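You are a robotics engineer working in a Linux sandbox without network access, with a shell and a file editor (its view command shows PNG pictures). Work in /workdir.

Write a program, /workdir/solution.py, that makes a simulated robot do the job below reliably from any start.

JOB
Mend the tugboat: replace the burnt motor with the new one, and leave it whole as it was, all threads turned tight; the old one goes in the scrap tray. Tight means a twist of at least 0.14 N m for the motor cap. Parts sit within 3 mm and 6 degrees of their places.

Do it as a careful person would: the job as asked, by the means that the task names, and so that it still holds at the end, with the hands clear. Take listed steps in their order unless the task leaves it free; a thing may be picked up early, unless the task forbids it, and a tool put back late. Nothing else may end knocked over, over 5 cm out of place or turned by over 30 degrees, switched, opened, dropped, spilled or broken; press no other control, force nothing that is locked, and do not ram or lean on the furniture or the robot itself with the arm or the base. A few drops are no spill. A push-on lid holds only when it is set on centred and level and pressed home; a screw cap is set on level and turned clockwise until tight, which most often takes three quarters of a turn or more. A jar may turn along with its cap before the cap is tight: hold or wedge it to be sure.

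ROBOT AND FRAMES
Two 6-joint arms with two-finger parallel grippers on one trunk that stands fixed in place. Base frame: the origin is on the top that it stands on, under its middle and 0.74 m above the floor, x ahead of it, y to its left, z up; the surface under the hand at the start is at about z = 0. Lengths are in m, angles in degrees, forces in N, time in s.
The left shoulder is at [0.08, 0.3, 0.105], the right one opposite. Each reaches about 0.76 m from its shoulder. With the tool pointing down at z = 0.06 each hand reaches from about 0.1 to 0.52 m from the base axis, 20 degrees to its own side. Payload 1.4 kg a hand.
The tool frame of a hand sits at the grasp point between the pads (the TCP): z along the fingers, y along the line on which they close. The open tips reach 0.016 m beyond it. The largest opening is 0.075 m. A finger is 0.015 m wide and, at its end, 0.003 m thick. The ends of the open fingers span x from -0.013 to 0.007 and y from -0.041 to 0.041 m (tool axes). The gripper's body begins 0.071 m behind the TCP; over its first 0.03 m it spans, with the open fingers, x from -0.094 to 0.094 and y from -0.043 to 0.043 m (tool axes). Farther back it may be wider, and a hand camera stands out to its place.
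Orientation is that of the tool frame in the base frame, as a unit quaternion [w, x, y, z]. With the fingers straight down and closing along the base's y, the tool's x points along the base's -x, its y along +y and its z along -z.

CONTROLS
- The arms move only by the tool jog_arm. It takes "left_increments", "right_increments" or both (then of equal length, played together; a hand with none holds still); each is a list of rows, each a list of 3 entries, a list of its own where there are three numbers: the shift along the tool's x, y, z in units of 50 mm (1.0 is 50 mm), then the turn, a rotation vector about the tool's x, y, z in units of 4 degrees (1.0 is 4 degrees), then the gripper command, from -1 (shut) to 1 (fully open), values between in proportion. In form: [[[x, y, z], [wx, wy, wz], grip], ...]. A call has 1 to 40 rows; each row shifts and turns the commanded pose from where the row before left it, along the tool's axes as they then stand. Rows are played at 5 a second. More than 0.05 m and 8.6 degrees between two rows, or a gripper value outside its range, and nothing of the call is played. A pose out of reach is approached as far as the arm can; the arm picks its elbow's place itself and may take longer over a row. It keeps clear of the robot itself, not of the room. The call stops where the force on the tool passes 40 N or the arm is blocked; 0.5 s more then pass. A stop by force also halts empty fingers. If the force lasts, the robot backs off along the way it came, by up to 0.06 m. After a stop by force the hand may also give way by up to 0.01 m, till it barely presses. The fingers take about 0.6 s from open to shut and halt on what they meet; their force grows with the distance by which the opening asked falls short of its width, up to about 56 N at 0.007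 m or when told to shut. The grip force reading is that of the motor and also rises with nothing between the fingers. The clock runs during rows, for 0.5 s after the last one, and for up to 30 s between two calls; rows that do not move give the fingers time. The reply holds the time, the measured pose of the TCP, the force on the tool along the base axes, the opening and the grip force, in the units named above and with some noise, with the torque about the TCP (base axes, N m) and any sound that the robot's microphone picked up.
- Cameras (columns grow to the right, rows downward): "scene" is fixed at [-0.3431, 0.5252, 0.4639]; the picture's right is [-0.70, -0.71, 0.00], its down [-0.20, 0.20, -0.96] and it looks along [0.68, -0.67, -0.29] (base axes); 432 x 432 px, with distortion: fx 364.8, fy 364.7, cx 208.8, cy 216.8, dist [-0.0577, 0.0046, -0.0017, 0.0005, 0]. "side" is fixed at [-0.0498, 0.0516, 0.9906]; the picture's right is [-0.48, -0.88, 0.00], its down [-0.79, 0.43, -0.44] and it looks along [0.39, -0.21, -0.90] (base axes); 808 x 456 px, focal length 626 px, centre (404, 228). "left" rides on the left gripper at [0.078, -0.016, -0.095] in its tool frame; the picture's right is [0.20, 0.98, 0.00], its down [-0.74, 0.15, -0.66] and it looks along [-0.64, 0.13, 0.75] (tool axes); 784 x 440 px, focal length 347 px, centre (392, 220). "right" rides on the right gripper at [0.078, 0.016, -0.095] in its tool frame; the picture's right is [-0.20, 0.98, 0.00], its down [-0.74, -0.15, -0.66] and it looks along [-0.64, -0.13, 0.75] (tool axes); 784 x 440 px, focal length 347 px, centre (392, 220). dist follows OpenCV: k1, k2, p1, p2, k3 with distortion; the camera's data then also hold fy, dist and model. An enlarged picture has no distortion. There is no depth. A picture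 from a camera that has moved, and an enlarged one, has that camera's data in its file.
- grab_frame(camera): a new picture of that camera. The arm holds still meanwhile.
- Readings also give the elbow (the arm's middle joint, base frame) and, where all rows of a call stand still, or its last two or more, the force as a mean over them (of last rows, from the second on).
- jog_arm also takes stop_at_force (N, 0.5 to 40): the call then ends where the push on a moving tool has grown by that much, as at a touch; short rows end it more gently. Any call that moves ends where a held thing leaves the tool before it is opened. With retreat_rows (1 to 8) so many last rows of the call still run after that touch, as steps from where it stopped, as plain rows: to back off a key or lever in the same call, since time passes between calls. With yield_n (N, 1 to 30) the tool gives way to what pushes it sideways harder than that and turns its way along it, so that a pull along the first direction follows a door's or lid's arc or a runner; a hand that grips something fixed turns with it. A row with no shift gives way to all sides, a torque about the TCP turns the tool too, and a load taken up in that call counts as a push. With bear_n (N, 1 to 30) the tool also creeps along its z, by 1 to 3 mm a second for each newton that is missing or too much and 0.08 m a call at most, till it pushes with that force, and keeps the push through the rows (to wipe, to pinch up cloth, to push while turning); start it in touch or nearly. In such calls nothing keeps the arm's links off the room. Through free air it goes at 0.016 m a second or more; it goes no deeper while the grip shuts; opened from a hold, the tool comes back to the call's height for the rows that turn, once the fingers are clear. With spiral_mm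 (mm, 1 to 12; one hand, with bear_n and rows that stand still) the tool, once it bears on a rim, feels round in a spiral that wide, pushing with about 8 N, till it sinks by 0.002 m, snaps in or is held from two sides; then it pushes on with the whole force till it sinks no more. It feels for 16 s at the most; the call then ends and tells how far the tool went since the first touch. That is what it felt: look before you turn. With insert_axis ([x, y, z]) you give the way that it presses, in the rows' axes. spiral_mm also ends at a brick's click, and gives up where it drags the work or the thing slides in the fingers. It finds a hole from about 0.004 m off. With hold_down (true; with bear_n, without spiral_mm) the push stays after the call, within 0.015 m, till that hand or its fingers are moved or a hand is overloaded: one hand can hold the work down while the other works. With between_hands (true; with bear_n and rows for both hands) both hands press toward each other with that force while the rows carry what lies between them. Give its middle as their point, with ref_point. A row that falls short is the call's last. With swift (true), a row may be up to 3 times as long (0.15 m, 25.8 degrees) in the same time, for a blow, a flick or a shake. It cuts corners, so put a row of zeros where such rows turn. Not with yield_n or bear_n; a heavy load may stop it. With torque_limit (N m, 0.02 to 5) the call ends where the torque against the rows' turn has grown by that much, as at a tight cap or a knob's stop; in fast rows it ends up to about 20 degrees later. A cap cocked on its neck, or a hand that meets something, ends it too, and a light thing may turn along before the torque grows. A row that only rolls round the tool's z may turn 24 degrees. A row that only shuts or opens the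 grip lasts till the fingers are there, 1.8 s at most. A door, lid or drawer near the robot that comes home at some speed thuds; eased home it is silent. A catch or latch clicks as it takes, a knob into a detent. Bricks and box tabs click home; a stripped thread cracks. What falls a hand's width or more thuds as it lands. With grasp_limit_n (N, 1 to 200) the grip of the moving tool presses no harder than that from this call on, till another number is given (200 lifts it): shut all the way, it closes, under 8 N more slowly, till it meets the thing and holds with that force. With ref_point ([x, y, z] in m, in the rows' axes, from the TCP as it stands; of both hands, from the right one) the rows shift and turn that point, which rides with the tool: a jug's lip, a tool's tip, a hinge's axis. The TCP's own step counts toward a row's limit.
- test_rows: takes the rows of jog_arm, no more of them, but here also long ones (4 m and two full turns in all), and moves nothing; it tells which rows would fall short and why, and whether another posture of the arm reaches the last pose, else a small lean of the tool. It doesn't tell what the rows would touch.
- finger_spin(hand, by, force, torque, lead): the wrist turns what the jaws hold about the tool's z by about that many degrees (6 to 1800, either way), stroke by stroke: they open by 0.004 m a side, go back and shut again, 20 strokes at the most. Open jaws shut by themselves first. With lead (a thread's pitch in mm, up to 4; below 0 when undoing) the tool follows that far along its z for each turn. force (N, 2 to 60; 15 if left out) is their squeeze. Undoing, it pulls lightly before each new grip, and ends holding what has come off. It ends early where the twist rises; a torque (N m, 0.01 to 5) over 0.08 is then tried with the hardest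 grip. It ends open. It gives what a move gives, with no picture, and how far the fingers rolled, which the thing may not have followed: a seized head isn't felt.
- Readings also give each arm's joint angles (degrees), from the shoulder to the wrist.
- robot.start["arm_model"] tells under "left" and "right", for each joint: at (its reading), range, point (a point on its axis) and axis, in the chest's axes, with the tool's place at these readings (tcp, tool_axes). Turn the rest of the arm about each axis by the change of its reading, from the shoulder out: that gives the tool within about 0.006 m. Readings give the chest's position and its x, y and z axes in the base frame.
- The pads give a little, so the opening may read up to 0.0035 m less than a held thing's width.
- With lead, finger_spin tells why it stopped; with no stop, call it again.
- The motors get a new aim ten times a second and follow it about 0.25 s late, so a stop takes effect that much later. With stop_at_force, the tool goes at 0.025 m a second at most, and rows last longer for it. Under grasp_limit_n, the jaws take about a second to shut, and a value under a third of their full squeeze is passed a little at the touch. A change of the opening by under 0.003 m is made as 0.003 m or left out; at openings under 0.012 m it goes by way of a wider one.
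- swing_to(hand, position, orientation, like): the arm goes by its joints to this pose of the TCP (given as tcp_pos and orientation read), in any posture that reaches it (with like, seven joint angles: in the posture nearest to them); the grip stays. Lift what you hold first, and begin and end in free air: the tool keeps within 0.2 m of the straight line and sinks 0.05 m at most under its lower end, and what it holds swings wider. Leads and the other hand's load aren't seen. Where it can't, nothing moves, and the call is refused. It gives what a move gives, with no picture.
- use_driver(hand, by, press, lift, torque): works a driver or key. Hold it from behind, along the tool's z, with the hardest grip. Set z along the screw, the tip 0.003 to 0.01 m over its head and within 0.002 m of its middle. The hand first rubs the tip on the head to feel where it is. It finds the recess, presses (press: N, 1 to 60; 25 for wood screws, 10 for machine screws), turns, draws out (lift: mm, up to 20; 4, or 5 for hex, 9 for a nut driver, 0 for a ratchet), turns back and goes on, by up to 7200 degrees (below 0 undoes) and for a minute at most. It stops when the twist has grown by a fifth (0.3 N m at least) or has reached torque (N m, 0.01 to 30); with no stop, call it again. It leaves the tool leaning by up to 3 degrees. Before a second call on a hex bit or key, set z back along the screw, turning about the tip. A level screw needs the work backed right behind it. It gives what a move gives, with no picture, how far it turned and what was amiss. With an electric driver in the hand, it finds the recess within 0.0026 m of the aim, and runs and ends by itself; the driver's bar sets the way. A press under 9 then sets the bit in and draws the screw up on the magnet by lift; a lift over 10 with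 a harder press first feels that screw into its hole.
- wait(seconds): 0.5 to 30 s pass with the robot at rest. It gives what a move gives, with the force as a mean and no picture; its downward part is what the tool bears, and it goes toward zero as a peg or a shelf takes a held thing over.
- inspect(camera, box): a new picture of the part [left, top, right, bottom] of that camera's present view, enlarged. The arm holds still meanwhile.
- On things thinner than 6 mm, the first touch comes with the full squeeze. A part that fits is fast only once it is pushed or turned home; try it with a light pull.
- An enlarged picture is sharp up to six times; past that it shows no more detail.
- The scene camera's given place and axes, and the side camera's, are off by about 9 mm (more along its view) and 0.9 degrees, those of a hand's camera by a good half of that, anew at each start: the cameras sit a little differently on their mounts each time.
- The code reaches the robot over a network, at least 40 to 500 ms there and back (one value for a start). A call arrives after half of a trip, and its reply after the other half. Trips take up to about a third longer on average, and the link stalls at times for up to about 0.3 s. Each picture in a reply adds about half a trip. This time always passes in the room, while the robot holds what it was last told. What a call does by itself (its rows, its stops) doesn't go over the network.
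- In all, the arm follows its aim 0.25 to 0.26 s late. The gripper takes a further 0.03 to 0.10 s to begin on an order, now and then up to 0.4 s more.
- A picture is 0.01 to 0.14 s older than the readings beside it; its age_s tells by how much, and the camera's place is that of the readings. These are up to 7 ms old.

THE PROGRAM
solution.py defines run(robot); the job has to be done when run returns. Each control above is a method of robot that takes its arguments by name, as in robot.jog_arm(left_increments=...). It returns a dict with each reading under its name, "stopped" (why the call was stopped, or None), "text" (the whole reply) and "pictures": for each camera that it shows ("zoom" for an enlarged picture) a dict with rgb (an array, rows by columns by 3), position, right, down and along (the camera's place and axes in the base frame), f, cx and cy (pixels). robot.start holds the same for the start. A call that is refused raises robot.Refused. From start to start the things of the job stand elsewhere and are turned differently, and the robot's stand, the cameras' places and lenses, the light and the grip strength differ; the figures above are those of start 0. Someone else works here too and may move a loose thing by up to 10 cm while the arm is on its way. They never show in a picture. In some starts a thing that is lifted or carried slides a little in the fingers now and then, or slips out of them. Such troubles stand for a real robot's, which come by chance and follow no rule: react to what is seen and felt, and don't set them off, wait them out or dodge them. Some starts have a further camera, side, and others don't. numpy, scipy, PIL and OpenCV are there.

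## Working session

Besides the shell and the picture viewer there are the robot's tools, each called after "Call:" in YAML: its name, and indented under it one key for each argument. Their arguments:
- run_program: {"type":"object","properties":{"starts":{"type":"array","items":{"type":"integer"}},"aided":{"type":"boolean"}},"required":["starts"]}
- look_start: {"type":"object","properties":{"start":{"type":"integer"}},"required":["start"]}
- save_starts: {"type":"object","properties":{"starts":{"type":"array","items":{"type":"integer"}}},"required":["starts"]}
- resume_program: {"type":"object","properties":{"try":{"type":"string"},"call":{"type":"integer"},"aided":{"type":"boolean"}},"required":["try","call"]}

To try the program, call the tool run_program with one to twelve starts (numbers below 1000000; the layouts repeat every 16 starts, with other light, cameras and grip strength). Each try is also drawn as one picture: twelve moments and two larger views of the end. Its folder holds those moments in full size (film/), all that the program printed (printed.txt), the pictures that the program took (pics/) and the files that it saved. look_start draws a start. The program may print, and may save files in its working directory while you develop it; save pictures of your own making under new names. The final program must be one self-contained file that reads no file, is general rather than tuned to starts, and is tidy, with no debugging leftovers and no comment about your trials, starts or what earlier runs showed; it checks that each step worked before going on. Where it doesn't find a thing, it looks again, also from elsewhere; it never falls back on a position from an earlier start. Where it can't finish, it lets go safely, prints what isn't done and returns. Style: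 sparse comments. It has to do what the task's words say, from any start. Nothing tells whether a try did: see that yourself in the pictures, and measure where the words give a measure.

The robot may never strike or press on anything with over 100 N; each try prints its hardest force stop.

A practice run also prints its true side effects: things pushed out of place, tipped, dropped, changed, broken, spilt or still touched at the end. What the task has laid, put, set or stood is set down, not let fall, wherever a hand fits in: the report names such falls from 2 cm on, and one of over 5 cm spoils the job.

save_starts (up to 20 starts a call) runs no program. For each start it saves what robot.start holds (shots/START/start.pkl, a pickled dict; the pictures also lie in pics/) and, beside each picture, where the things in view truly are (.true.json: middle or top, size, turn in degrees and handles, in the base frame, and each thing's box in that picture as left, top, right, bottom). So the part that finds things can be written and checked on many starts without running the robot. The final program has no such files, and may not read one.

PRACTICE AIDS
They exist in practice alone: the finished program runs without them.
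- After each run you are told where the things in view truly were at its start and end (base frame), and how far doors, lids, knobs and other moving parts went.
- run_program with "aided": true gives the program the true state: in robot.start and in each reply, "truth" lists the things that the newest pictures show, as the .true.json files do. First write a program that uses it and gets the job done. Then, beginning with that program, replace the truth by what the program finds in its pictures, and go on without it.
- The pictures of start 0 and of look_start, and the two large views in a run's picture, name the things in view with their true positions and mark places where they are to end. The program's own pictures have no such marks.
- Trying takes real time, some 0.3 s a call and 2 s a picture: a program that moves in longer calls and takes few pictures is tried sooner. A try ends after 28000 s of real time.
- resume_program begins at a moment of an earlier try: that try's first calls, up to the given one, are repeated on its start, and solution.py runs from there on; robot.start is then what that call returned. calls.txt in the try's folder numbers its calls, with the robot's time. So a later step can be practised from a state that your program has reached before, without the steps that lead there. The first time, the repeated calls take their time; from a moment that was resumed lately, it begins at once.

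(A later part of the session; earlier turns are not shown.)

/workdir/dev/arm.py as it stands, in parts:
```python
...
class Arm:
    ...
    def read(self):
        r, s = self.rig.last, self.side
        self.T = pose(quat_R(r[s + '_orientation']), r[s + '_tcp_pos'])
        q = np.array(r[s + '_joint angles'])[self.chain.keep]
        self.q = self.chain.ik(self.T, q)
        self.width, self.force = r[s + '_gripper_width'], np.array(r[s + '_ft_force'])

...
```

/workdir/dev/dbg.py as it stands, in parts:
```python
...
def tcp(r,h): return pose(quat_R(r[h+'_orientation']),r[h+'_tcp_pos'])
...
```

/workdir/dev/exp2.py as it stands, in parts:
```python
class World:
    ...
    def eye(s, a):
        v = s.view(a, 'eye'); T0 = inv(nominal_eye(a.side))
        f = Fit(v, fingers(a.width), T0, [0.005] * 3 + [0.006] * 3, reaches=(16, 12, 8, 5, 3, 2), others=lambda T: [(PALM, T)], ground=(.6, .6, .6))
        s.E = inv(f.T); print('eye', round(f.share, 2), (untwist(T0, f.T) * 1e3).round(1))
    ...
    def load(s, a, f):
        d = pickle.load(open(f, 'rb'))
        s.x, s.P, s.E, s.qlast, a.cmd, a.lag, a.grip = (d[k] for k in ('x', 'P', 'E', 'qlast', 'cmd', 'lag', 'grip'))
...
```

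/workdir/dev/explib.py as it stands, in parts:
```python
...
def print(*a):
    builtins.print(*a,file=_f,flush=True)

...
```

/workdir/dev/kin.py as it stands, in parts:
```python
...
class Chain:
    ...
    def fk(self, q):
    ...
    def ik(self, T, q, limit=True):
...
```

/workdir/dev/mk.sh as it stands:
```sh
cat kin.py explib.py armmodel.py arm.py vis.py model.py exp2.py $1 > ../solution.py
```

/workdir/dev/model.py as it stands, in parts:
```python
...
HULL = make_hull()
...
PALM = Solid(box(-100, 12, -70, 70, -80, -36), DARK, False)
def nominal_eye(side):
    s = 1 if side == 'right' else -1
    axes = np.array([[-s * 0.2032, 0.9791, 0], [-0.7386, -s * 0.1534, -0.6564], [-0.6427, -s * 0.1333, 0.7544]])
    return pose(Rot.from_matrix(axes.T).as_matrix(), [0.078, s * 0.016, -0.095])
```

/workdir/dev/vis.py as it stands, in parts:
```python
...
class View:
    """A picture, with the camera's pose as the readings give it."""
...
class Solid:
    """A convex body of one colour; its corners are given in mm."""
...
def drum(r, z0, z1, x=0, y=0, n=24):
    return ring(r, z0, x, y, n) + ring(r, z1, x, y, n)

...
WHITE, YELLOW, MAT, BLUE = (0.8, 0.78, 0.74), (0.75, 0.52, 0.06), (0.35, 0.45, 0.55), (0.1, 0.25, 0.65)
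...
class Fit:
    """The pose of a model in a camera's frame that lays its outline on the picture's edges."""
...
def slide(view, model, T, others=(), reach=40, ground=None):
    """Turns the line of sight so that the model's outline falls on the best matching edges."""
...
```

```bash
cd /workdir; cut -c1-250 runs/012_start1/out.txt | grep -v '^[0-9]* turn'; ls runs/012_start1/pics | grep png
```

```text
1 back  F [7.3 5.1 1.7] err [ 0.3  0.8 -0.8] [-0.1  0.1  0.5]
2 back  F [5.5 3.9 1.7] err [ 0.4  0.8 -1.1] [-0.2  0.  -0.4]
look 0.86 223 innov [-1.1  0.1 -0.1] [-0.   0.3  0.3] tool in boat [-0.5 -1.2 74.8]
cap 0.859375 [-1.07 -0.57  0.93  0.16 -0.26  0.  ]
4 back  F [4.8 3.8 1.1] err [-1.1  0.  -1.2] [-0.3  0.2 -0.1]
5 back  F [-0.6 -0.1 -3.7] err [0.8 0.8 1.6] [ 0.2 -0.1  0.2]
[ 30.34   7.75 107.05  63.47  88.84  81.7 ]
6 grip t 104.9 p [ 297.9 -106.2   79.5] err [ -9.9  -5.9 -12.2] [-2.3  3.1 -0.2] F [2.4, 2.7, -0.3] Tq [-0.08, -0.01, -0.07] w 0.0383 24.9  
7  t 106.9 p [ 296.1 -106.    77.8] err [-2.3  1.2  3.1] [ 1.3  0.3 -2.5] F [-4.8, -1.6, 0.4] Tq [-0.33, 0.32, -0.17] w 0.0383 25.1  
8  t 108.7 p [ 296.  -105.6   77.6] err [-9.6 -3.8  4.5] [ 0.3  1.6 -1.7] F [-7.0, -3.7, 0.6] Tq [-0.25, 0.15, -0.09] w 0.0383 25.1  
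look 0.78 345 innov [ 0.3 -0.7  0.5] [-0.   0.1 -0.2] tool in boat [-0.1  0.3 77.9]
cap 0.8292682926829268 [ 0.58  0.35 -0.62 -0.05 -0.04  0.  ]
[('motor cap', [0.297, -0.11, 0.071], -42.0, 0, [0.056, 0.085])]
10  t 111.0 p [ 295.4 -105.6   77.6] err [-8.2 -5.1  5.4] [ 0.3  1.3 -1.8] F [-7.3, -5.4, 0.3] Tq [0.01, 0.03, -0.06] w 0.0383 25.0  
11  t 112.8 p [ 294.5 -105.7   77.2] err [-0.2  1.2 13.1] [ 1.8 -0.3 -1.9] F [0.3, 0.3, 5.7] Tq [0.11, -0.07, -0.09] w 0.0383 25.1  
look 0.89 322 innov [-0.   0.6 -0. ] [-0.1 -0.3 -0. ] tool in boat [-0.2 -0.1 78.1]
cap 0.7368421052631579 [ 0.81 -0.48  1.67 -0.06  0.14 -0.  ]
[('motor cap', [0.297, -0.11, 0.071], 9.0, 0, [0.057, 0.086])]
13  t 115.2 p [ 294.6 -105.8   78.6] err [-1.6  0.5  0.3] [ 0.1  1.3 -1.8] F [6.1, 6.6, 3.8] Tq [0.03, 0.1, -0.11] w 0.0383 25.0  
14  t 117.2 p [ 294.3 -105.6   78.8] err [ 1.6 -2.5  1.1] [-0.7  0.5 -1.6] F [5.0, 4.9, 3.6] Tq [-0.1, 0.06, -0.11] w 0.0383 24.8  
look 0.95 225 innov [-0.8 -0.4 -1.7] [-0.3  0.1 -0.1] tool in boat [-0.3 -0.2 78. ]
cap 0.825 [ 0.55 -0.    1.04  0.04  0.    0.  ]
[('motor cap', [0.297, -0.11, 0.071], 59.0, 0, [0.057, 0.086])]
16  t 119.5 p [ 295.  -106.    79.3] err [-1.5 -0.2 -1.5] [ 0.   1.7 -1.9] F [5.3, 4.4, 2.8] Tq [0.09, 0.14, -0.09] w 0.0383 25.2  
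17  t 121.3 p [ 296.5 -107.5   79.6] err [-1.7  0.4 -1.9] [-0.2  1.4 -1.3] F [3.5, 4.6, 1.5] Tq [0.18, 0.05, -0.13] w 0.0383 24.9  
look 0.83 323 innov [-2.5  0.8 -0. ] [0.4 0.4 0.2] tool in boat [ 0.2 -0.3 78.5]
cap 0.9473684210526315 [0.8  0.89 2.19 0.04 0.09 0.  ]
[('motor cap', [0.297, -0.11, 0.072], 109.0, 0, [0.057, 0.086])]
saved state at call 18
19 pull stopped in row 3 (right hand): the force on the tool changed by as much as was asked; the commanded pose now lies on the row's line, as far along as the tool got F [ 0.6  1.  -0.2] err [-1.   0.4 -5.7] [ 0.7  0.2 -0.4]
19  t 123.3 p [ 295.7 -106.9   79.3] err [-3.  -0.1 -5.2] [ 2.2  0.2 -1. ] F [0.6, 1.0, -0.2] Tq [0.0, -0.07, 0.02] w 0.0383 25.0 stopped in row 3 (right hand): the force on the tool changed by as much as was asked; the commanded pose now lies on the
look 0.83 323 innov [ 0.8 -0.6  0.3] [ 0.  -0.  -0.3] tool in boat [ 0.3 -0.2 78.6]
cap 0.9230769230769231 [ 0.81  0.95  2.22 -0.02  0.07  0.  ]
[('motor cap', [0.297, -0.11, 0.072], 109.0, 0, [0.057, 0.086])]
22 back  F [3.5 5.3 2.9] err [-4.2  1.   2.8] [   2.     5.  -146.2]
23 back  F [4.8 4.2 2.7] err [-16.6   2.1   3.7] [   2.1    5.2 -147.2]
look 0.81 347 innov [-0.5 -1.1 -0.3] [-0.2 -0.  -0.1] tool in boat [ -0.3 -13.8  79.6]
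cap 0.7012987012987013 [ 0.57  0.79  2.27  0.09  0.18 -0.  ]
25 back  F [5.7 5.  1.8] err [-6.8 -2.4  3. ] [   2.2    4.6 -145.8]
26 back  F [4.6 6.2 2.8] err [-11.1  -1.5   5.5] [   4.6    2.4 -146.9]
[  48.82   -0.34  115.08   62.61   91.59 -113.38]
27 grip t 156.7 p [ 289.4 -104.9   83. ] err [-17.9   8.5   6.4] [   3.5    2.8 -146.6] F [4.7, 5.2, 2.0] Tq [-0.18, 0.12, -0.1] w 0.038 24.9  
Traceback (most recent call last):
  File "solution.py", line 488, in run
    try: main(robot)
         ~~~~^^^^^^^
  File "solution.py", line 506, in main
    w.go(a,G(0.076,yaw),'turn',hold=1); g.show(h);
    ~~~~^^^^^^^^^^^^^^^^^^^^^^^^^^^^^^
  File "solution.py", line 479, in go
    a.settle(s.reading(a, T), tag, tries=tries, **kw)
    ~~~~~~~~^^^^^^^^^^^^^^^^^^^^^^^^^^^^^^^^^^^^^^^^^
  File "solution.py", line 184, in settle
    self.move(T, tag, **kw)
    ~~~~~~~~~^^^^^^^^^^^^^^
  File "solution.py", line 174, in move
    r = self.play(rows, tag, hold, **opts)
  File "solution.py", line 147, in play
    r = self.rig.call('jog_arm', tag, **{self.side + '_increments': rows}, **opts)
  File "solution.py", line 83, in call
    r = getattr(s.robot, name)(**kw)
Refused: the rows must be a list of 1 to 40 entries

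090_right.png
094_right.png
101_right.png
105_right.png
109_right.png
112_right.png
114_right.png
120_right.png
```

```bash
cd /workdir/dev; cat > t11.py <<'EOF'
exec(open('dbg.py').read())
s=pickle.load(open('../shots/1/start.pkl','rb')); h='right'
c=Chain(s['arm_model'][h],np.array(s['chest position']))
print(c.lo,c.hi); print(c.point); print(c.axis); print(c.at); print(c.T0)
X=[];Y=[]
for run,lim in (('008_start1',99),('009_start1',99),('008_start17',99)):
    log=pickle.load(open(f'../runs/{run}/log.pkl','rb'))
    for l in log:
        r=l['r']
        if l['name']!='jog_arm' or 'right_increments' not in l['kw']: continue
        M=tcp(r,h); q=c.ik(M,np.array(r[h+'_joint angles'])[c.keep]); qc=c.ik(l['cmd'][h],q)
        F,pts,axs=c.fk(q)
        tau=np.cross(axs,F[:3,3]-pts)@r[h+'_ft_force']+axs@r[h+'_wrist_torque']
        X.append(qc-q);Y.append(tau)
        if run=='009_start1': print(l['n'],(qc-q),tau)
X=np.array(X);Y=np.array(Y)
for j in range(6):
    A=np.c_[Y[:,j],np.ones(len(X))]; k=np.linalg.lstsq(A,X[:,j],rcond=None)[0]; print(j,k,np.std(A@k-X[:,j]))
EOF
python3 t11.py
```

```text
[-148.  -88.    2.  -88.    2. -118.] [173. 118. 175.  88. 178. 118.]
[[ 0.06 -0.3   0.06]
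 [ 0.08 -0.3   0.11]
 [ 0.19 -0.3   0.34]
 [ 0.45 -0.3   0.36]
 [ 0.48 -0.3   0.29]
 [ 0.44 -0.3   0.25]]
[[ 0.    0.    1.  ]
 [-0.01  1.    0.  ]
 [-0.01  1.    0.  ]
 [-0.01  1.    0.  ]
 [-1.   -0.01  0.01]
 [-0.01  0.02 -1.  ]]
[ 0.47 25.58 73.95 80.89 88.99  0.89]
[[-1.    0.01 -0.01  0.4 ]
 [ 0.01  1.    0.02 -0.29]
 [ 0.01  0.02 -1.    0.12]
 [ 0.    0.    0.    1.  ]]
1 [-0.34 -0.8   0.87  0.44  0.99 -0.42] [ 0.1  -0.6  -1.92 -1.17 -0.22  0.11]
2 [-0.47 -1.22  0.9  -1.19  0.87  0.65] [ 0.3  -0.59 -2.48 -1.36 -0.33  0.  ]
4 [ 0.18  0.89 -1.28  1.07 -0.33  0.36] [-0.14  0.52  2.31  1.39  0.38 -0.25]
6 [ 0.23 -1.46  1.14 -1.31 -0.96 -0.83] [-0.06 -0.64 -2.44 -1.5   0.38 -0.19]
8 [-0.1   0.83 -1.2   1.16 -0.96  0.26] [-0.03  1.21  2.94  1.63 -0.18  0.15]
10 [ 0.31  1.09  0.74 -1.19 -0.91  0.94] [-0.32 -0.8  -0.81  0.05  0.46 -0.14]
11 [ 0.28  0.98 -1.34 -1.09 -0.91  0.45] [-0.46  1.13  3.    1.95  0.14  0.16]
13 [ 0.23  0.88  1.17 -1.36 -0.79  0.34] [-0.51 -0.8  -0.65  0.16  0.45 -0.12]
14 [ 0.23 -1.36  0.96 -1.35  0.71 -0.95] [-0.18 -0.53 -2.19 -1.47  0.14 -0.25]
16 [ 0.13 -1.35  1.07 -1.32  0.6  -0.78] [-0.11 -0.64 -2.51 -1.68  0.13 -0.18]
17 [-0.16 -1.35  1.07 -1.3  -0.68 -0.59] [ 0.2  -0.43 -2.11 -1.46  0.06 -0.11]
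19 [-0.22 -1.2   0.88 -1.14 -0.68 -0.49] [ 0.06 -0.64 -2.74 -1.57  0.15 -0.15]
21 [-0.14 -1.15  0.86 -1.17 -0.68 -0.4 ] [ 0.01  0.53 -1.83 -1.42 -0.04 -0.1 ]
22 [-0.14 -1.33  0.19 -0.44 -0.56 -0.4 ] [ 0.17  1.27 -0.74 -1.05 -0.17 -0.02]
23 [-0.17 -1.45 -0.54  0.31 -0.57 -0.43] [-0.15  1.96  0.5  -0.61 -0.12  0.03]
25 [-0.14 -0.89 -0.77  0.55 -0.56 -0.25] [ 0.29  1.22  0.89 -0.3  -0.24  0.06]
26 [-0.17 -0.96 -1.18  0.68 -0.56 -0.28] [-0.26  1.47  1.65  0.19  0.02  0.06]
27 [-0.15 -1.12 -0.91  0.57 -0.56 -0.25] [ 0.16  1.34  1.47  0.1  -0.23  0.11]
29 [-0.17 -1.18 -0.84  0.56 -0.57 -0.43] [ 0.12  1.42  1.16 -0.2  -0.19  0.04]
30 [-0.17 -1.23 -0.84  0.62 -0.57 -0.43] [ 0.2   1.62  1.38 -0.21 -0.27  0.12]
31 [-0.16 -1.26 -0.74  0.54 -0.57 -0.42] [-0.06  1.11  1.03 -0.08 -0.08  0.1 ]
33 [-0.25 -1.26 -0.91  0.72 -0.57 -0.35] [ 0.2   1.41  1.39  0.02 -0.22  0.07]
34 [-0.14 -1.3  -0.83  0.55 -0.46 -0.4 ] [ 0.29  1.22  1.12 -0.12 -0.27  0.12]
35 [-0.31 -1.34 -0.55  0.44 -0.57 -0.41] [-0.06  1.33  1.06 -0.22 -0.1   0.06]
37 [-0.17 -1.26 -0.88  0.68 -0.46 -0.44] [ 0.11  1.31  0.75 -0.52 -0.16  0.01]
38 [-0.16 -1.24 -0.77  0.55 -0.46 -0.43] [ 0.28  1.35  1.16 -0.17 -0.29  0.13]
0 [-0.64 -0.12] 0.16624351557922204
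1 [ 0.08 -0.81] 0.8556418010216685
2 [-0.52 -0.09] 0.25836587439904646
3 [0.54 0.01] 0.8620793225167521
4 [-1.07 -0.15] 0.6896016815521104
5 [ 0.94 -0.05] 0.5866400811494528
```

```bash
cd /workdir/dev; cat > t11.py <<'EOF'
exec(open('dbg.py').read())
from scipy.optimize import least_squares
s=pickle.load(open('../shots/1/start.pkl','rb')); h='right'
c=Chain(s['arm_model'][h],np.array(s['chest position']))
X=[];W=[];Js=[]
for run,lim in (('008_start1',99),('009_start1',99),('008_start17',99),('012_start1',18)):
    log=pickle.load(open(f'../runs/{run}/log.pkl','rb'))
    for l in log:
        r=l['r']
        if l['name']!='jog_arm' or 'right_increments' not in l['kw'] or l['n']>lim: continue
        M=tcp(r,h); q=c.ik(M,np.array(r[h+'_joint angles'])[c.keep]); qc=c.ik(l['cmd'][h],q)
        F,pts,axs=c.fk(q)
        Js.append(np.c_[np.cross(axs,F[:3,3]-pts),axs]); X.append(qc-q); W.append(np.r_[r[h+'_ft_force'],r[h+'_wrist_torque']])
X=np.array(X);W=np.array(W);Js=np.array(Js)
def pred(p):
    kp,lam,L=p[:6],p[6]**2,p[7]
    S=np.array([1,1,1,L,L,L]); out=[]
    for J,x in zip(Js,X):
        A=J*S
        out.append(-S*np.linalg.solve(A.T@A+lam*np.eye(6),A.T@(kp*x)))
    return np.array(out)
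sc=np.array([.5]*3+[.03]*3)
for L in (0.1,1):
    r=least_squares(lambda p:((pred(p)-W)/sc).ravel(),[1.4,1.4,1.4,.2,.2,.2,0.03,L],loss='soft_l1')
    print(r.x,np.std(pred(r.x)-W,0),np.std(W,0))
def pred2(p):
    kp,lam=p[:6],p[6]**2; out=[]
    for J,x in zip(Js,X):
        A=J[:,:3]; F=-np.linalg.solve(A.T@A+lam*np.eye(3),A.T@(kp*x)); out.append(F)
    return np.array(out)
r=least_squares(lambda p:((pred2(p)-W[:,:3])/.5).ravel(),[1.4,1.4,1.4,.2,.2,.2,0.03],loss='soft_l1'); print(r.x,np.std(pred2(r.x)-W[:,:3],0))
def pred3(p):
    return np.array([-np.linalg.solve(J,p*x) for J,x in zip(Js,X)])
for sl in (slice(0,3),slice(3,6)):
    r=least_squares(lambda p:((pred3(p)-W)/sc)[:,sl].ravel(),[1.4,1.4,1.4,.2,.2,.2],loss='soft_l1'); print(r.x,np.std(pred3(r.x)-W,0))
EOF
python3 t11.py
```

```text
[0.36 0.92 3.5  0.26 0.77 0.63 0.15 0.05] [1.73 1.74 1.29 0.13 0.15 0.06] [4.23 3.19 3.8  0.15 0.16 0.08]
[0.36 0.92 3.5  0.26 0.77 0.63 0.15 0.05] [1.73 1.74 1.29 0.13 0.15 0.06] [4.23 3.19 3.8  0.15 0.16 0.08]
[ 0.45  0.66  3.11  0.13  0.26 -1.15  0.  ] [1.73 1.65 1.28]
[ 0.77  0.67  0.81  0.05 -0.21  0.12] [1.14 0.95 1.45 0.68 0.94 0.2 ]
[-0.05 -0.01  0.02  0.09  0.09  0.08] [4.16 3.13 3.5  0.12 0.14 0.05]
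```

```bash
mkdir -p /workdir/src && cd /workdir/src && cat > a_geo.py <<'EOF'
"""Replaces the burnt motor of the tugboat. Lengths in m (model corners in mm), angles in degrees."""
import cv2
import numpy as np
from scipy.spatial import ConvexHull
from scipy.spatial.transform import Rotation as Rot


class Trouble(Exception):
    pass


# Geometry

def rotv(v):
    v = np.asarray(v, float)
    a = np.sqrt(v @ v)
    if a < 1e-12:
        return np.eye(3)
    x, y, z = v / a
    K = np.array([[0, -z, y], [z, 0, -x], [-y, x, 0]])
    return np.eye(3) + np.sin(a) * K + (1 - np.cos(a)) * K @ K


def logr(R):
    return Rot.from_matrix(R).as_rotvec()


def about(axis, deg):
    a = np.radians(deg)
    i, j = (axis + 1) % 3, (axis + 2) % 3
    R = np.zeros(np.shape(a) + (3, 3))
    R[..., axis, axis] = 1
    R[..., i, i] = R[..., j, j] = np.cos(a)
    R[..., j, i] = np.sin(a)
    R[..., i, j] = -np.sin(a)
    return R


def rx(deg):
    return about(0, deg)


def ry(deg):
    return about(1, deg)


def rz(deg):
    return about(2, deg)


def pose(R=np.eye(3), p=(0, 0, 0)):
    T = np.zeros(np.broadcast_shapes(np.shape(R)[:-2], np.shape(p)[:-1]) + (4, 4))
    T[..., :3, :3], T[..., :3, 3], T[..., 3, 3] = R, p, 1
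    return T


def shift(x=0.0, y=0.0, z=0.0):
    return pose(p=np.stack(np.broadcast_arrays(x, y, z), -1))


def inv(T):
    R = np.swapaxes(T[..., :3, :3], -1, -2)
    return pose(R, -(R @ T[..., :3, 3:])[..., 0])


def apply(T, P):
    P = np.asarray(P, float)
    return P @ np.swapaxes(T[..., :3, :3], -1, -2) + (T[..., None, :3, 3] if P.ndim > 1 else T[..., :3, 3])


def twist(T, x):
    return T @ pose(rotv(x[3:]), x[:3])


def untwist(A, B):
    D = inv(A) @ B
    return np.r_[D[:3, 3], logr(D[:3, :3])]


def gap(A, B):
    """Distance and angle between two poses."""
    x = untwist(A, B)
    return norm(x[:3]), np.degrees(norm(x[3:]))


def between(A, B, step=0.01, turn=5.0):
    d, a = gap(A, B)
    x = untwist(A, B)
    return np.array([twist(A, x * s) for s in np.linspace(0, 1, int(max(d / step, a / turn)) + 2)])


def heading(v):
    return np.degrees(np.arctan2(v[..., 1], v[..., 0]))


def wrap(deg):
    return (deg + 180) % 360 - 180


norm = np.linalg.norm
DOWN = np.diag([-1.0, 1.0, -1.0])


class Chain:
    """A swivel, three hinges in one plane and a two-joint wrist, measured off the arm model."""

    def __init__(self, model, chest):
        keep = norm(model['axis'], axis=1) > 0.5
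        at = np.array(model['at'])[keep]
        points, axes = np.array(model['point'])[keep] + chest, np.array(model['axis'])[keep]
        self.lo, self.hi = np.array(model['range'])[keep].T
        self.base = points[0] * [1, 1, 0]
        wrist = points[4] + axes[4] * ((points[5] - points[4]) @ axes[4])
        flat = (np.array([*points[1:4], wrist]) - self.base) @ rz(at[0]) @ [1, 0, 1j]
        self.shoulder = flat[0]
        self.links = np.diff(flat) * np.exp(1j * np.radians(np.cumsum(at[1:4])))
        self.tip = (model['tcp'] + chest - wrist) @ self.axes(at)

    @staticmethod
    def axes(q):
        return rz(q[..., 0]) @ ry(q[..., 1:4].sum(-1) - 180) @ rx(90 - q[..., 4]) @ rz(-q[..., 5]) @ DOWN

    def bones(self, q):
        """Shoulder, elbow, wrist hinge and wrist."""
        steps = self.links * np.exp(-1j * np.radians(np.cumsum(q[..., 1:4], -1)))
        flat = self.shoulder + np.cumsum(np.concatenate([0 * steps[..., :1], steps], -1), -1)
        a = np.radians(q[..., :1])
        return self.base + np.stack([flat.real * np.cos(a), flat.real * np.sin(a), flat.imag], -1)

    def fk(self, q):
        R = self.axes(q)
        return pose(R, self.bones(q)[..., 3, :] + R @ self.tip)

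    def ik(self, T):
        """Joint angles with the elbow up; NaN where the pose is too far."""
        R = T[..., :3, :3]
        wrist = T[..., :3, 3] - R @ self.tip - self.base
        swivel = heading(wrist)
        M = rz(-swivel) @ R @ DOWN
        pitch = np.degrees(np.arctan2(M[..., 0, 2], M[..., 2, 2])) + 180
        side = 90 + np.degrees(np.arcsin(np.clip(M[..., 1, 2], -1, 1)))
        roll = -np.degrees(np.arctan2(M[..., 1, 0], M[..., 1, 1]))
        upper, fore, last = self.links
        w = np.hypot(wrist[..., 0], wrist[..., 1]) + 1j * wrist[..., 2] - self.shoulder
        w = w - last * np.exp(-1j * np.radians(pitch))
        cos = (abs(w) ** 2 + abs(upper) ** 2 - abs(fore) ** 2) / (2 * abs(w) * abs(upper))
        arm = w / abs(w) * abs(upper) * np.exp(1j * np.arccos(np.where(abs(cos) < 1, cos, np.nan)))
        lift = np.degrees(np.angle(upper / arm))
        bend = np.degrees(np.angle(fore / (w - arm))) - lift
        return np.stack([swivel, lift, wrap(bend - 90) + 90, wrap(pitch - lift - bend), side, roll], -1)

    def room(self, q):
        """Least distance of the joints from their limits."""
        return np.nan_to_num(np.minimum(q - self.lo, self.hi - q).min(-1), nan=-90)
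EOF
cat > /tmp/t.py <<'EOF'
import pickle
exec(open('/workdir/src/a_geo.py').read())
np.set_printoptions(precision=4,suppress=True,linewidth=150)
for k in (1,2,9):
  s=pickle.load(open(f'/workdir/shots/{k}/start.pkl','rb'))
  for h in ('left','right'):
    c=Chain(s['arm_model'][h],np.array(s['chest position'])); print(c.base,c.shoulder,c.links,c.tip)
s=pickle.load(open(f'/workdir/shots/1/start.pkl','rb'));h='right';c=Chain(s['arm_model'][h],np.array(s['chest position']))
print(s['arm_model'][h])
log=pickle.load(open('/workdir/runs/008_start1/log.pkl','rb'))
for l in log[:24]:
    r=l['r']
    if h+'_tcp_pos' not in r: continue
    T=pose(Rot.from_quat(np.roll(r[h+'_orientation'],-1)).as_matrix(),r[h+'_tcp_pos'])
    qq=np.array(r[h+'_joint angles']); q=c.ik(T); print(q-qq[[0,1,3,4,5,6]],np.array(gap(c.fk(q),T)), np.array(gap(c.fk(qq[[0,1,3,4,5,6]]),T)))
EOF
python3 /tmp/t.py
```

```text
[0.06 0.3  0.  ] (0.01999722681449237+0.1052j) [-0.  +0.264j -0.06+0.245j  0.  +0.074j] [ 0.044  -0.007   0.1662]
[ 0.06 -0.3   0.  ] (0.020000967694990476+0.1052j) [-0.    +0.2641j -0.0599+0.245j  -0.    +0.074j ] [ 0.044  -0.      0.1663]
[0.0601 0.3    0.    ] (0.019993658424038215+0.1049j) [ 0.  +0.2641j -0.06+0.2449j  0.  +0.074j ] [ 0.044  -0.0086  0.1661]
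[ 0.0601 -0.3     0.    ] (0.020002140619830237+0.1049j) [ 0.  +0.2641j -0.06+0.245j  -0.  +0.074j ] [0.0441 0.     0.1663]
[0.0601 0.3001 0.    ] (0.019997089989736348+0.105j) [-0.    +0.264j  -0.0601+0.245j   0.0001+0.0741j] [ 0.0439 -0.0065  0.1662]
[ 0.0601 -0.2999  0.    ] (0.02000099982310535+0.105j) [-0.    +0.264j  -0.06  +0.2449j -0.0001+0.074j ] [0.044  0.     0.1663]
{'at': [0.47, 25.58, 0.0, 73.95, 80.89, 88.99, 0.89], 'range': [[-148.0, 173.0], [-88.0, 118.0], [0.0, 0.0], [2.0, 175.0], [-88.0, 88.0], [2.0, 178.0], [-118.0, 118.0]], 'point': [[0.06, -0.3, -0.0409], [0.08, -0.2998, 0.0], [0.08, -0.2998, 0.0], [0.194, -0.2989, 0.2382], [0.4455, -0.2968, 0.2567], [0.4845, -0.2965, 0.1824], [0.4447, -0.2962, 0.1474]], 'axis': [[0.0, 0.0, 1.0], [-0.0083, 1.0, 0.0], [0.0, 0.0, 0.0], [-0.0083, 1.0, 0.0], [-0.0083, 1.0, 0.0], [-0.9999, -0.0083, 0.0075], [-0.0077, 0.0175, -0.9998]], 'slides': [False, False, False, False, False, False, False], 'tcp': [0.3997, -0.2936, 0.0168], 'tool_axes': [[-0.9999, 0.0073, 0.0078], [0.0074, 0.9998, 0.0175], [-0.0077, 0.0175, -0.9998]]}
[-0.0799  0.0158 -0.0089  0.0021 -0.1035 -0.0667] [0. 0.] [0.0001 0.1059]
[ 0.0188 -0.0099  0.0152 -0.0135 -0.0687  0.0647] [0. 0.] [0.0003 0.083 ]
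[ 0.0257 -0.0002  0.0509 -0.0592 -0.0688  0.071 ] [0. 0.] [0.0004 0.0828]
[ 0.0377  0.0447  0.0557 -0.0785  0.042  -0.1162] [0. 0.] [0.0005 0.1611]
[ 0.0235 -0.0113  0.0341 -0.1001  0.0417  0.0254] [0. 0.] [0.0003 0.088 ]
[ 0.0182 -0.0323  0.0778 -0.1228  0.0417  0.0202] [0. 0.] [0.0003 0.088 ]
[ 0.018   0.0415  0.0148 -0.0675 -0.0161  0.0041] [0. 0.] [0.0004 0.0241]
[-0.0015 -0.0553  0.0651 -0.1323 -0.0123 -0.0038] [0. 0.] [0.0003 0.1232]
[ 0.0081 -0.0602  0.0647 -0.0684  0.082  -0.0291] [0. 0.] [0.0002 0.1104]
[ 0.031  -0.0605  0.1067 -0.143  -0.0145  0.0261] [0. 0.] [0.0003 0.098 ]
```

```bash
cd /workdir; python3 -c "
import pickle
for k in (1,2):
  s=pickle.load(open(f'shots/{k}/start.pkl','rb'));print(s['arm_model']['left']);print(s['left_orientation'],s['left_joint angles'])
print(s.keys())"
```

```text
{'at': [0.54, 24.74, 0.0, 76.57, 78.62, 88.94, 1.09], 'range': [[-148.0, 173.0], [-88.0, 118.0], [0.0, 0.0], [2.0, 175.0], [-88.0, 88.0], [2.0, 178.0], [-118.0, 118.0]], 'point': [[0.06, 0.3, -0.0409], [0.08, 0.2998, 0.0], [0.08, 0.2998, 0.0], [0.1905, 0.2987, 0.2398], [0.4425, 0.2964, 0.2506], [0.4821, 0.296, 0.1766], [0.4426, 0.2957, 0.1413]], 'axis': [[0.0, 0.0, -1.0], [0.0094, 1.0, 0.0], [0.0, 0.0, 0.0], [0.0094, 1.0, 0.0], [0.0094, 1.0, 0.0], [1.0, -0.0094, 0.0012], [-0.001, 0.0186, 0.9998]], 'slides': [False, False, False, False, False, False, False], 'tcp': [0.3987, 0.2929, 0.0102], 'tool_axes': [[-1.0, -0.0097, -0.0008], [-0.0097, 0.9998, -0.0186], [0.001, -0.0186, -0.9998]]}
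[0.0, -0.005, 1.0, -0.01] [0.5, 24.7, 0.0, 76.6, 78.6, 88.9, 1.1]
{'at': [0.82, -9.68, 0.0, 74.54, 86.12, 89.02, 1.17], 'range': [[-148.0, 173.0], [-88.0, 118.0], [0.0, 0.0], [2.0, 175.0], [-88.0, 88.0], [2.0, 178.0], [-118.0, 118.0]], 'point': [[0.06, 0.3, -0.0409], [0.08, 0.2997, 0.0], [0.08, 0.2997, 0.0], [0.0356, 0.3003, 0.2603], [0.2319, 0.2975, 0.4187], [0.3023, 0.2965, 0.3731], [0.2849, 0.2962, 0.3231]], 'axis': [[0.0, 0.0, -1.0], [0.0143, 0.9999, 0.0], [0.0, 0.0, 0.0], [0.0143, 0.9999, 0.0], [0.0143, 0.9999, 0.0], [0.8743, -0.0125, 0.4852], [-0.4848, 0.0241, 0.8743]], 'slides': [False, False, False, False, False, False, False], 'tcp': [0.3099, 0.2927, 0.1872], 'tool_axes': [[-0.8746, -0.0079, -0.4847], [0.0048, 0.9997, -0.0249], [0.4848, -0.0241, -0.8743]]}
[0.25, -0.001, 0.968, -0.012] [0.8, -9.7, 0.0, 74.5, 86.1, 89.0, 1.2]
dict_keys(['stopped', 'text', 'time', 'left_tcp_pos', 'left_orientation', 'left_ft_force', 'left_wrist_torque', 'left_gripper_width', 'left_grip_force', 'left_joint angles', 'left_elbow', 'right_tcp_pos', 'right_orientation', 'right_ft_force', 'right_wrist_torque', 'right_gripper_width', 'right_grip_force', 'right_joint angles', 'right_elbow', 'chest position', 'chest axes', 'pictures', 'arm_model'])
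```

```bash
cd /workdir/src && python3 - <<'EOF'
s=open('a_geo.py').read()
s=s.replace("""        at = np.array(model['at'])[keep]
        points, axes = np.array(model['point'])[keep] + chest, np.array(model['axis'])[keep]
        self.lo, self.hi = np.array(model['range'])[keep].T
""","""        points, axes = np.array(model['point'])[keep] + chest, np.array(model['axis'])[keep]
        sign = np.where([1, 0, 0, 0, 1, 1], np.sign(axes[0, 2]), 1)
        mid = np.array([0, 0, 0, 0, 90, 0])
        at = (np.array(model['at'])[keep] - mid) * sign + mid
        self.lo, self.hi = np.sort((np.array(model['range'])[keep].T - mid) * sign + mid, 0)
""")
open('a_geo.py','w').write(s)
EOF
python3 /tmp/t.py | head -6
cat > b_arm.py <<'EOF'


# Arms

class Arm:
    """One arm. Its readings differ from the truth by joint offsets, which the looks estimate."""
    STILL = np.array([0.04, 0.05, 0.05, 0.08, 0.08, 0.2])

    def __init__(self, robot, side):
        self.robot, self.side = robot, side
        self.chain = Chain(robot.start['arm_model'][side], np.array(robot.start['chest position']))
        self.read(robot.start)
        self.aim = self.q.copy()
        self.lag = np.outer([-1, 1], [0.3, 1.0, 1.0, 1.2, 0.9, 0.5])
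        self.offset = np.zeros(6)
        self.grip, self.load, self.heard = 1.0, None, ''
        self.eye = nominal_eye(side)

    def read(self, reply):
        s = self.side
        R = Rot.from_quat(np.roll(reply[s + '_orientation'], -1)).as_matrix()
        self.q = self.chain.ik(pose(R, reply[s + '_tcp_pos']))
        self.width, self.squeeze = reply[s + '_gripper_width'], reply[s + '_grip_force']
        self.force, self.torque = np.array(reply[s + '_ft_force']), np.array(reply[s + '_wrist_torque'])

    @property
    def tool(self):
        return self.chain.fk(self.q + self.offset)

    def joints(self, T):
        return self.chain.ik(T) - self.offset

    def send(self, aims, rest=2, **options):
        """Plays joint aims as rows; returns why the motion stopped, if it did."""
        steps = []
        for q in aims:
            D = untwist(self.chain.fk(steps[-1][0] if steps else self.aim), self.chain.fk(q))
            n = int(max(norm(D[:3]) / 0.048, norm(D[3:]) / 0.145)) + 1
            steps += [(q, rotv(-D[3:] * i / n) @ D[:3] / n, D[3:] / n) for i in range(n)]
        rows = [[(d / 0.05).tolist(), (np.degrees(w) / 4).tolist(), self.grip] for _, d, w in steps]
        rows += [[[0, 0, 0], [0, 0, 0], self.grip]] * rest
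        self.heard = ''
        for i in range(0, len(rows), 40):
            reply = self.robot.jog_arm(**{self.side + '_increments': rows[i:i + 40]}, **options)
            self.read(reply)
            self.heard += ' '.join(line for line in reply['text'].split('\n') if 'heard' in line)
            if reply['stopped']:
                self.aim = self.q.copy()
                return reply['stopped']
        if steps:
            self.aim = steps[-1][0]

    def follow(self, path, learn=False, **options):
        """Runs along joint angles, leading each joint by the lag that its friction causes."""
        start = at = self.q
        lead, aims = np.clip(self.aim - at, *self.lag), []
        for q in path:
            moving = abs(q - at) > self.STILL
            lead = np.where(moving, np.where(q > at, self.lag[1], self.lag[0]), lead)
            at = np.where(moving, q, at)
            aims.append(np.clip(at + lead, self.chain.lo + 0.3, self.chain.hi - 0.3))
        stopped = self.send(aims, **options)
        if learn and not stopped and abs(at - self.q).max() < 2.5:
            for j in np.flatnonzero(at != start):
                k = int(lead[j] == self.lag[1, j])
                self.lag[k, j] = np.clip(self.lag[k, j] + 0.6 * (at[j] - self.q[j]), -2.2, 2.2)
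        return stopped

    def line(self, T, step=0.02, turn=6.0, **options):
        path = self.joints(between(self.tool, T, step, turn)[1:])
        if self.chain.room(path).min() < -3:
            raise Trouble('a pose is out of reach')
        return self.follow(path, **options)

    def settle(self, T, within=0.0006, tries=3, **options):
        for _ in range(tries):
            self.line(T, learn=True, **options)
            d, a = gap(self.tool, T)
            if d < within and a < 0.6:
                break

    def fingers(self, width, force=200):
        self.grip = float(np.clip(width / 0.0375 - 1, -1, 1))
        self.send([], rest=4 if width else 7, grasp_limit_n=force)
EOF
cat > /workdir/dev/x_lib.py <<'EOF'

import pickle, time, builtins, traceback
np.set_printoptions(precision=2,suppress=True,linewidth=200)
_f=open('out.txt','w')
def print(*a):
    builtins.print(*a,file=_f,flush=True)
class Spy:
    def __init__(s, robot):
        s.robot=robot; s.start=dict(robot.start); s.Refused=robot.Refused; s.log=[]; s.n=0; s.last=robot.start; s.tag=''; s.verbose=True
        if 'arm_model' not in s.start: s.start['arm_model']=pickle.load(open('/workdir/shots/1/start.pkl','rb'))['arm_model']
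    def __getattr__(s,name):
        def call(**kw):
            t=time.time(); r=getattr(s.robot,name)(**kw); s.n+=1
            if 'left_tcp_pos' in r: s.last=r
            d={k:v for k,v in r.items() if k!='pictures'}
            d['pictures']={c:{k:v for k,v in p.items() if k!='rgb'} for c,p in (r.get('pictures') or {}).items()}
            s.log.append(dict(n=s.n,name=name,tag=s.tag,kw=kw,r=d,real=time.time()-t))
            if 'left_tcp_pos' in r and s.verbose:
                h='left' if 'left_increments' in kw or kw.get('hand')=='left' else 'right'
                extra=[l for l in r['text'].split('\n') if not l.startswith(('left_','right_','chest','time','right joints','left joints'))]
                print(s.n,s.tag,h[0],'t',r['time'],'p',np.array(r[h+'_tcp_pos'])*1e3,'F',np.array(r[h+'_ft_force']),'M',np.array(r[h+'_wrist_torque']),'w',r[h+'_gripper_width'],r[h+'_grip_force'],' | '.join(extra)[:260])
            return r
        return call
    def dump(s): pickle.dump(s.log,open('log.pkl','wb'))
    def truth(s,*names):
        print('truth',[(t['name'],t.get('centre'),t.get('yaw'),t.get('tilt'),t.get('foot_top_z')) for t in s.log[-1]['r'].get('truth',[]) if any(n in t['name'] for n in names)])
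class World:
    def __init__(s, g, a, boat):
        s.g = g; s.a=a
        s.x = np.zeros(15); s.x[12:] = boat
        s.P = np.diag([2.0**2] * 6 + [0.3**2] * 6 + [0.01**2, 0.01**2, 3.0**2])
        s.qlast = None
    def B(s, x=None):
        x = s.x if x is None else x
        return pose(rz(x[14]), [x[12], x[13], 0])
    def tool(s, x):
        return s.a.chain.fk(s.a.q + x[:6] + x[6:12])
    def view(s, box=None):
        a=s.a
        r = s.g.grab_frame(camera=a.side) if box is None else s.g.inspect(camera=a.side, box=[float(b) for b in box])
        s.g.log[-1]['state'] = dict(x=s.x.copy(), E=a.eye, q=a.q.copy(),cam=a.tool@a.eye,B=s.B(),width=a.width)
        v = View(list(r['pictures'].values())[0])
        v.solids = [(x, inv(a.eye)) for x in fingers(a.width, 1.0) + [PALM]]
        return v
    def zoom(s,p,half=140):
        a=s.a; P=apply(inv(a.tool@a.eye),p); u=P[:2]/P[2]*347+[392,220]; hy=half*440/784
        u=np.clip(u,[half,hy],[784-half,440-hy]); return s.view([u[0]-half,u[1]-hy,u[0]+half,u[1]+hy])
    def look(s, model, others=(), first=False):
        v = s.view(); a=s.a
        pred = lambda x: inv(s.tool(x) @ a.eye) @ s.B(x)
        if s.qlast is not None:
            rho = np.exp(-np.linalg.norm((a.q - s.qlast) * [1, 1, 1, 1, 1, 0.3]) / 40)
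            F = np.diag([1] * 6 + [rho] * 6 + [1] * 3)
            s.x = F @ s.x; s.P = F @ s.P @ F + np.diag([0] * 6 + [0.09 * (1 - rho**2) + 0.1**2] * 6 + [0] * 3)
        s.qlast = a.q.copy()
        T0 = pred(s.x)
        v.solids = v.solids + list(others)
        f = Fit(v, model, T0, [0.02] * 3 + [0.08] * 3, start=slide(v, model, T0) if first else None, reaches=(14, 10, 6, 3, 2) if first else (10, 6, 3, 2))
        before = a.tool
        if f.share > 0.4:
            x0 = s.x.copy()
            for _ in range(3):
                r = untwist(f.T, pred(s.x))
                J = np.array([(untwist(f.T, pred(s.x + 1e-4 * e)) - r) / 1e-4 for e in np.eye(15)]).T
                Pi = np.linalg.inv(s.P); H = J.T @ f.info @ J
                s.x = s.x - np.linalg.solve(H + Pi, J.T @ f.info @ r + Pi @ (s.x - x0))
            s.P = np.linalg.inv(H + Pi)
        a.offset=s.x[:6]+s.x[6:12]; now=a.tool
        print('look', round(f.share, 2), f.count, 'innov', ((now[:3, 3] - before[:3, 3]) * 1e3).round(1), 'tool in boat', ((inv(s.B()) @ now)[:3, 3] * 1e3).round(1), 'z axis',np.degrees(now[:2,2]))
        return v, f
    def save(s,**kw):
        a=s.a
        pickle.dump(dict(x=s.x, P=s.P, E=a.eye, qlast=s.qlast, cmd=a.aim, lag=a.lag, grip=a.grip,**kw), open(f'state{s.g.n}.pkl', 'wb'))
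        print('saved state at call', s.g.n)
    def load(s, f):
        d = pickle.load(open('/workdir/runs/'+f, 'rb')); a=s.a
        s.x, s.P, a.eye, s.qlast, a.aim, a.lag, a.grip = (d[k] for k in ('x', 'P', 'E', 'qlast', 'cmd', 'lag', 'grip'))
        a.offset=s.x[:6]+s.x[6:12]; return d
    def goto(s,T,**kw):
        a=s.a; q=a.joints(T); assert a.chain.room(q)>0,q
        n=int(abs(q-a.q).max()/6)+2
        return a.follow(np.linspace(a.q,q,n)[1:],learn=True,**kw)
def run(robot):
    g=Spy(robot)
    try: main(g)
    except Exception: print(traceback.format_exc())
    g.dump()
EOF
cd /workdir/dev; sed -e '/^import cv2/,/^    return np.asarray(P)/d' -e '/^def twist/,/^    return np.r_\[D/d' vis.py > ../src/c_vis.py; cp model.py ../src/d_model.py
echo 'cat ../src/a_geo.py ../src/b_arm.py ../src/c_vis.py ../src/d_model.py x_lib.py $1 > ../solution.py' > mk.sh
cat > e9.py <<'EOF'
CAP=[Solid(drum(19.3,56,84,n=36),BLUE)]
def main(g):
    a = Arm(g,'right'); w = World(g, a, [0.297, -0.11, -90]); w.load('012_start1/state18.pkl')
    G = lambda z, yaw=0: pose(rz(yaw) @ DOWN, w.B()[:3,3]+[0, 0, z])
    def cap(v,f):
        c=Fit(v,CAP,f.T@shift(z=a.tool[2,3]-0.077),[0.003]*3+[0.03]*2+[1e-4],others=lambda T:[(s,f.T) for s in HULL],reaches=(8,5,3,2))
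        print('cap',round(c.share,2),untwist(f.T,c.T)*1e3); g.truth('cap')
    for stroke in range(2):
        a.fingers(0.06)
        a.follow(a.joints(G(0.079,np.linspace(145,-50,20))),learn=True)
        cap(*w.look(HULL)); a.settle(G(0.079,-50))
        a.fingers(0,25)
        for yaw in range(0,151,50):
            a.follow(a.joints(G(0.0795,np.linspace(yaw-45,yaw,8))))
            a.line(G(0.088,yaw),step=0.003,stop_at_force=6); cap(*w.look(HULL))
            if a.tool[2,3]>0.085: break
        if a.tool[2,3]>0.085: break
    w.save()
    for z in (0.095,0.11,0.13):
        a.line(G(z,yaw),step=0.003,stop_at_force=8); cap(*w.look(HULL)); w.zoom(w.B()[:3,3]+[0,0,0.07])
    w.save()
EOF
sh mk.sh e9.py; python3 -c "exec(open('/workdir/solution.py').read())"; wc -l ../runs/012_start1/calls.txt
```

```text
[0.06 0.3  0.  ] (0.02000099666986563+0.1052j) [ 0.  +0.264j -0.06+0.245j  0.  +0.074j] [0.044  0.     0.1663]
[ 0.06 -0.3   0.  ] (0.020000967694990476+0.1052j) [-0.    +0.2641j -0.0599+0.245j  -0.    +0.074j ] [ 0.044  -0.      0.1663]
[0.0601 0.3    0.    ] (0.020002245150821992+0.1049j) [-0.  +0.2641j -0.06+0.245j   0.  +0.074j ] [0.044  0.0001 0.1663]
[ 0.0601 -0.3     0.    ] (0.020002140619830237+0.1049j) [ 0.  +0.2641j -0.06+0.245j  -0.  +0.074j ] [0.0441 0.     0.1663]
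[0.0601 0.3001 0.    ] (0.02000099946501605+0.105j) [-0.    +0.264j  -0.0601+0.2451j  0.0001+0.0741j] [ 0.044  -0.      0.1663]
[ 0.0601 -0.2999  0.    ] (0.02000099982310535+0.105j) [-0.    +0.264j  -0.06  +0.2449j -0.0001+0.074j ] [0.044  0.     0.1663]
97 ../runs/012_start1/calls.txt
```

Call:
resume_program:
  try: "012_start1"
  call: 88
  aided: true

```text
start 1: the program ran to its end; ended at 207 s after 47 calls; force stops 0; side effects: tug cap is still touched; picture: runs/013_start1/film.png
truly, at the start (base frame, m): new motor middle [0.138, -0.001, 0.012], turned -52.0 degrees; boat cabin middle [0.297, -0.11, 0.08], turned -90.0 degrees; scrap tray top [0.194, -0.107, 0.004], turned 93.0 degrees; push pin middle [0.357, 0.281, 0.017], turned -90.0 degrees; push pin middle [0.357, 0.335, 0.017], turned -90.0 degrees; drive link middle [0.324, 0.282, 0.017], turned -90.0 degrees; link stand middle [0.337, 0.308, 0.009], turned -90.0 degrees; drive link middle [0.324, 0.336, 0.017], turned -90.0 degrees; drive motor middle [0.244, 0.28, 0.008], turned -94.0 degrees; drive motor middle [0.244, 0.34, 0.008], turned -84.0 degrees; leaflet middle [0.531, 0.48, 0.133], turned -90.0 degrees; drive cover middle [0.167, 0.33, 0.006], turned -94.0 degrees; drive cover middle [0.167, 0.24, 0.006], turned -87.0 degrees; scrap tray middle [0.194, -0.107, 0.011], turned 93.0 degrees; leaflet middle [0.516, -0.015, 0.133], turned -92.0 degrees; motor stand middle [0.177, 0.05, 0.006], turned -90.0 degrees
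truly, at the end (base frame, m): new motor middle [0.138, -0.001, 0.012], turned -52.0 degrees; motor cap middle [0.297, -0.11, 0.074], turned 148.0 degrees; boat cabin middle [0.201, -0.244, 0.036], turned -90.0 degrees; scrap tray top [0.194, -0.107, 0.004], turned 93.0 degrees; push pin middle [0.357, 0.281, 0.017], turned -90.0 degrees; push pin middle [0.357, 0.335, 0.017], turned -90.0 degrees; drive link middle [0.324, 0.282, 0.017], turned -90.0 degrees; scrap tray middle [0.194, -0.107, 0.011], turned 93.0 degrees; link stand middle [0.337, 0.308, 0.009], turned -90.0 degrees; drive link middle [0.324, 0.336, 0.017], turned -90.0 degrees; drive motor middle [0.244, 0.28, 0.008], turned -94.0 degrees; drive motor middle [0.244, 0.34, 0.008], turned -84.0 degrees; motor stand middle [0.177, 0.05, 0.006], turned -90.0 degrees; leaflet middle [0.531, 0.48, 0.133], turned -90.0 degrees; leaflet middle [0.516, -0.015, 0.133], turned -92.0 degrees; drive cover middle [0.167, 0.33, 0.006], turned -94.0 degrees
```

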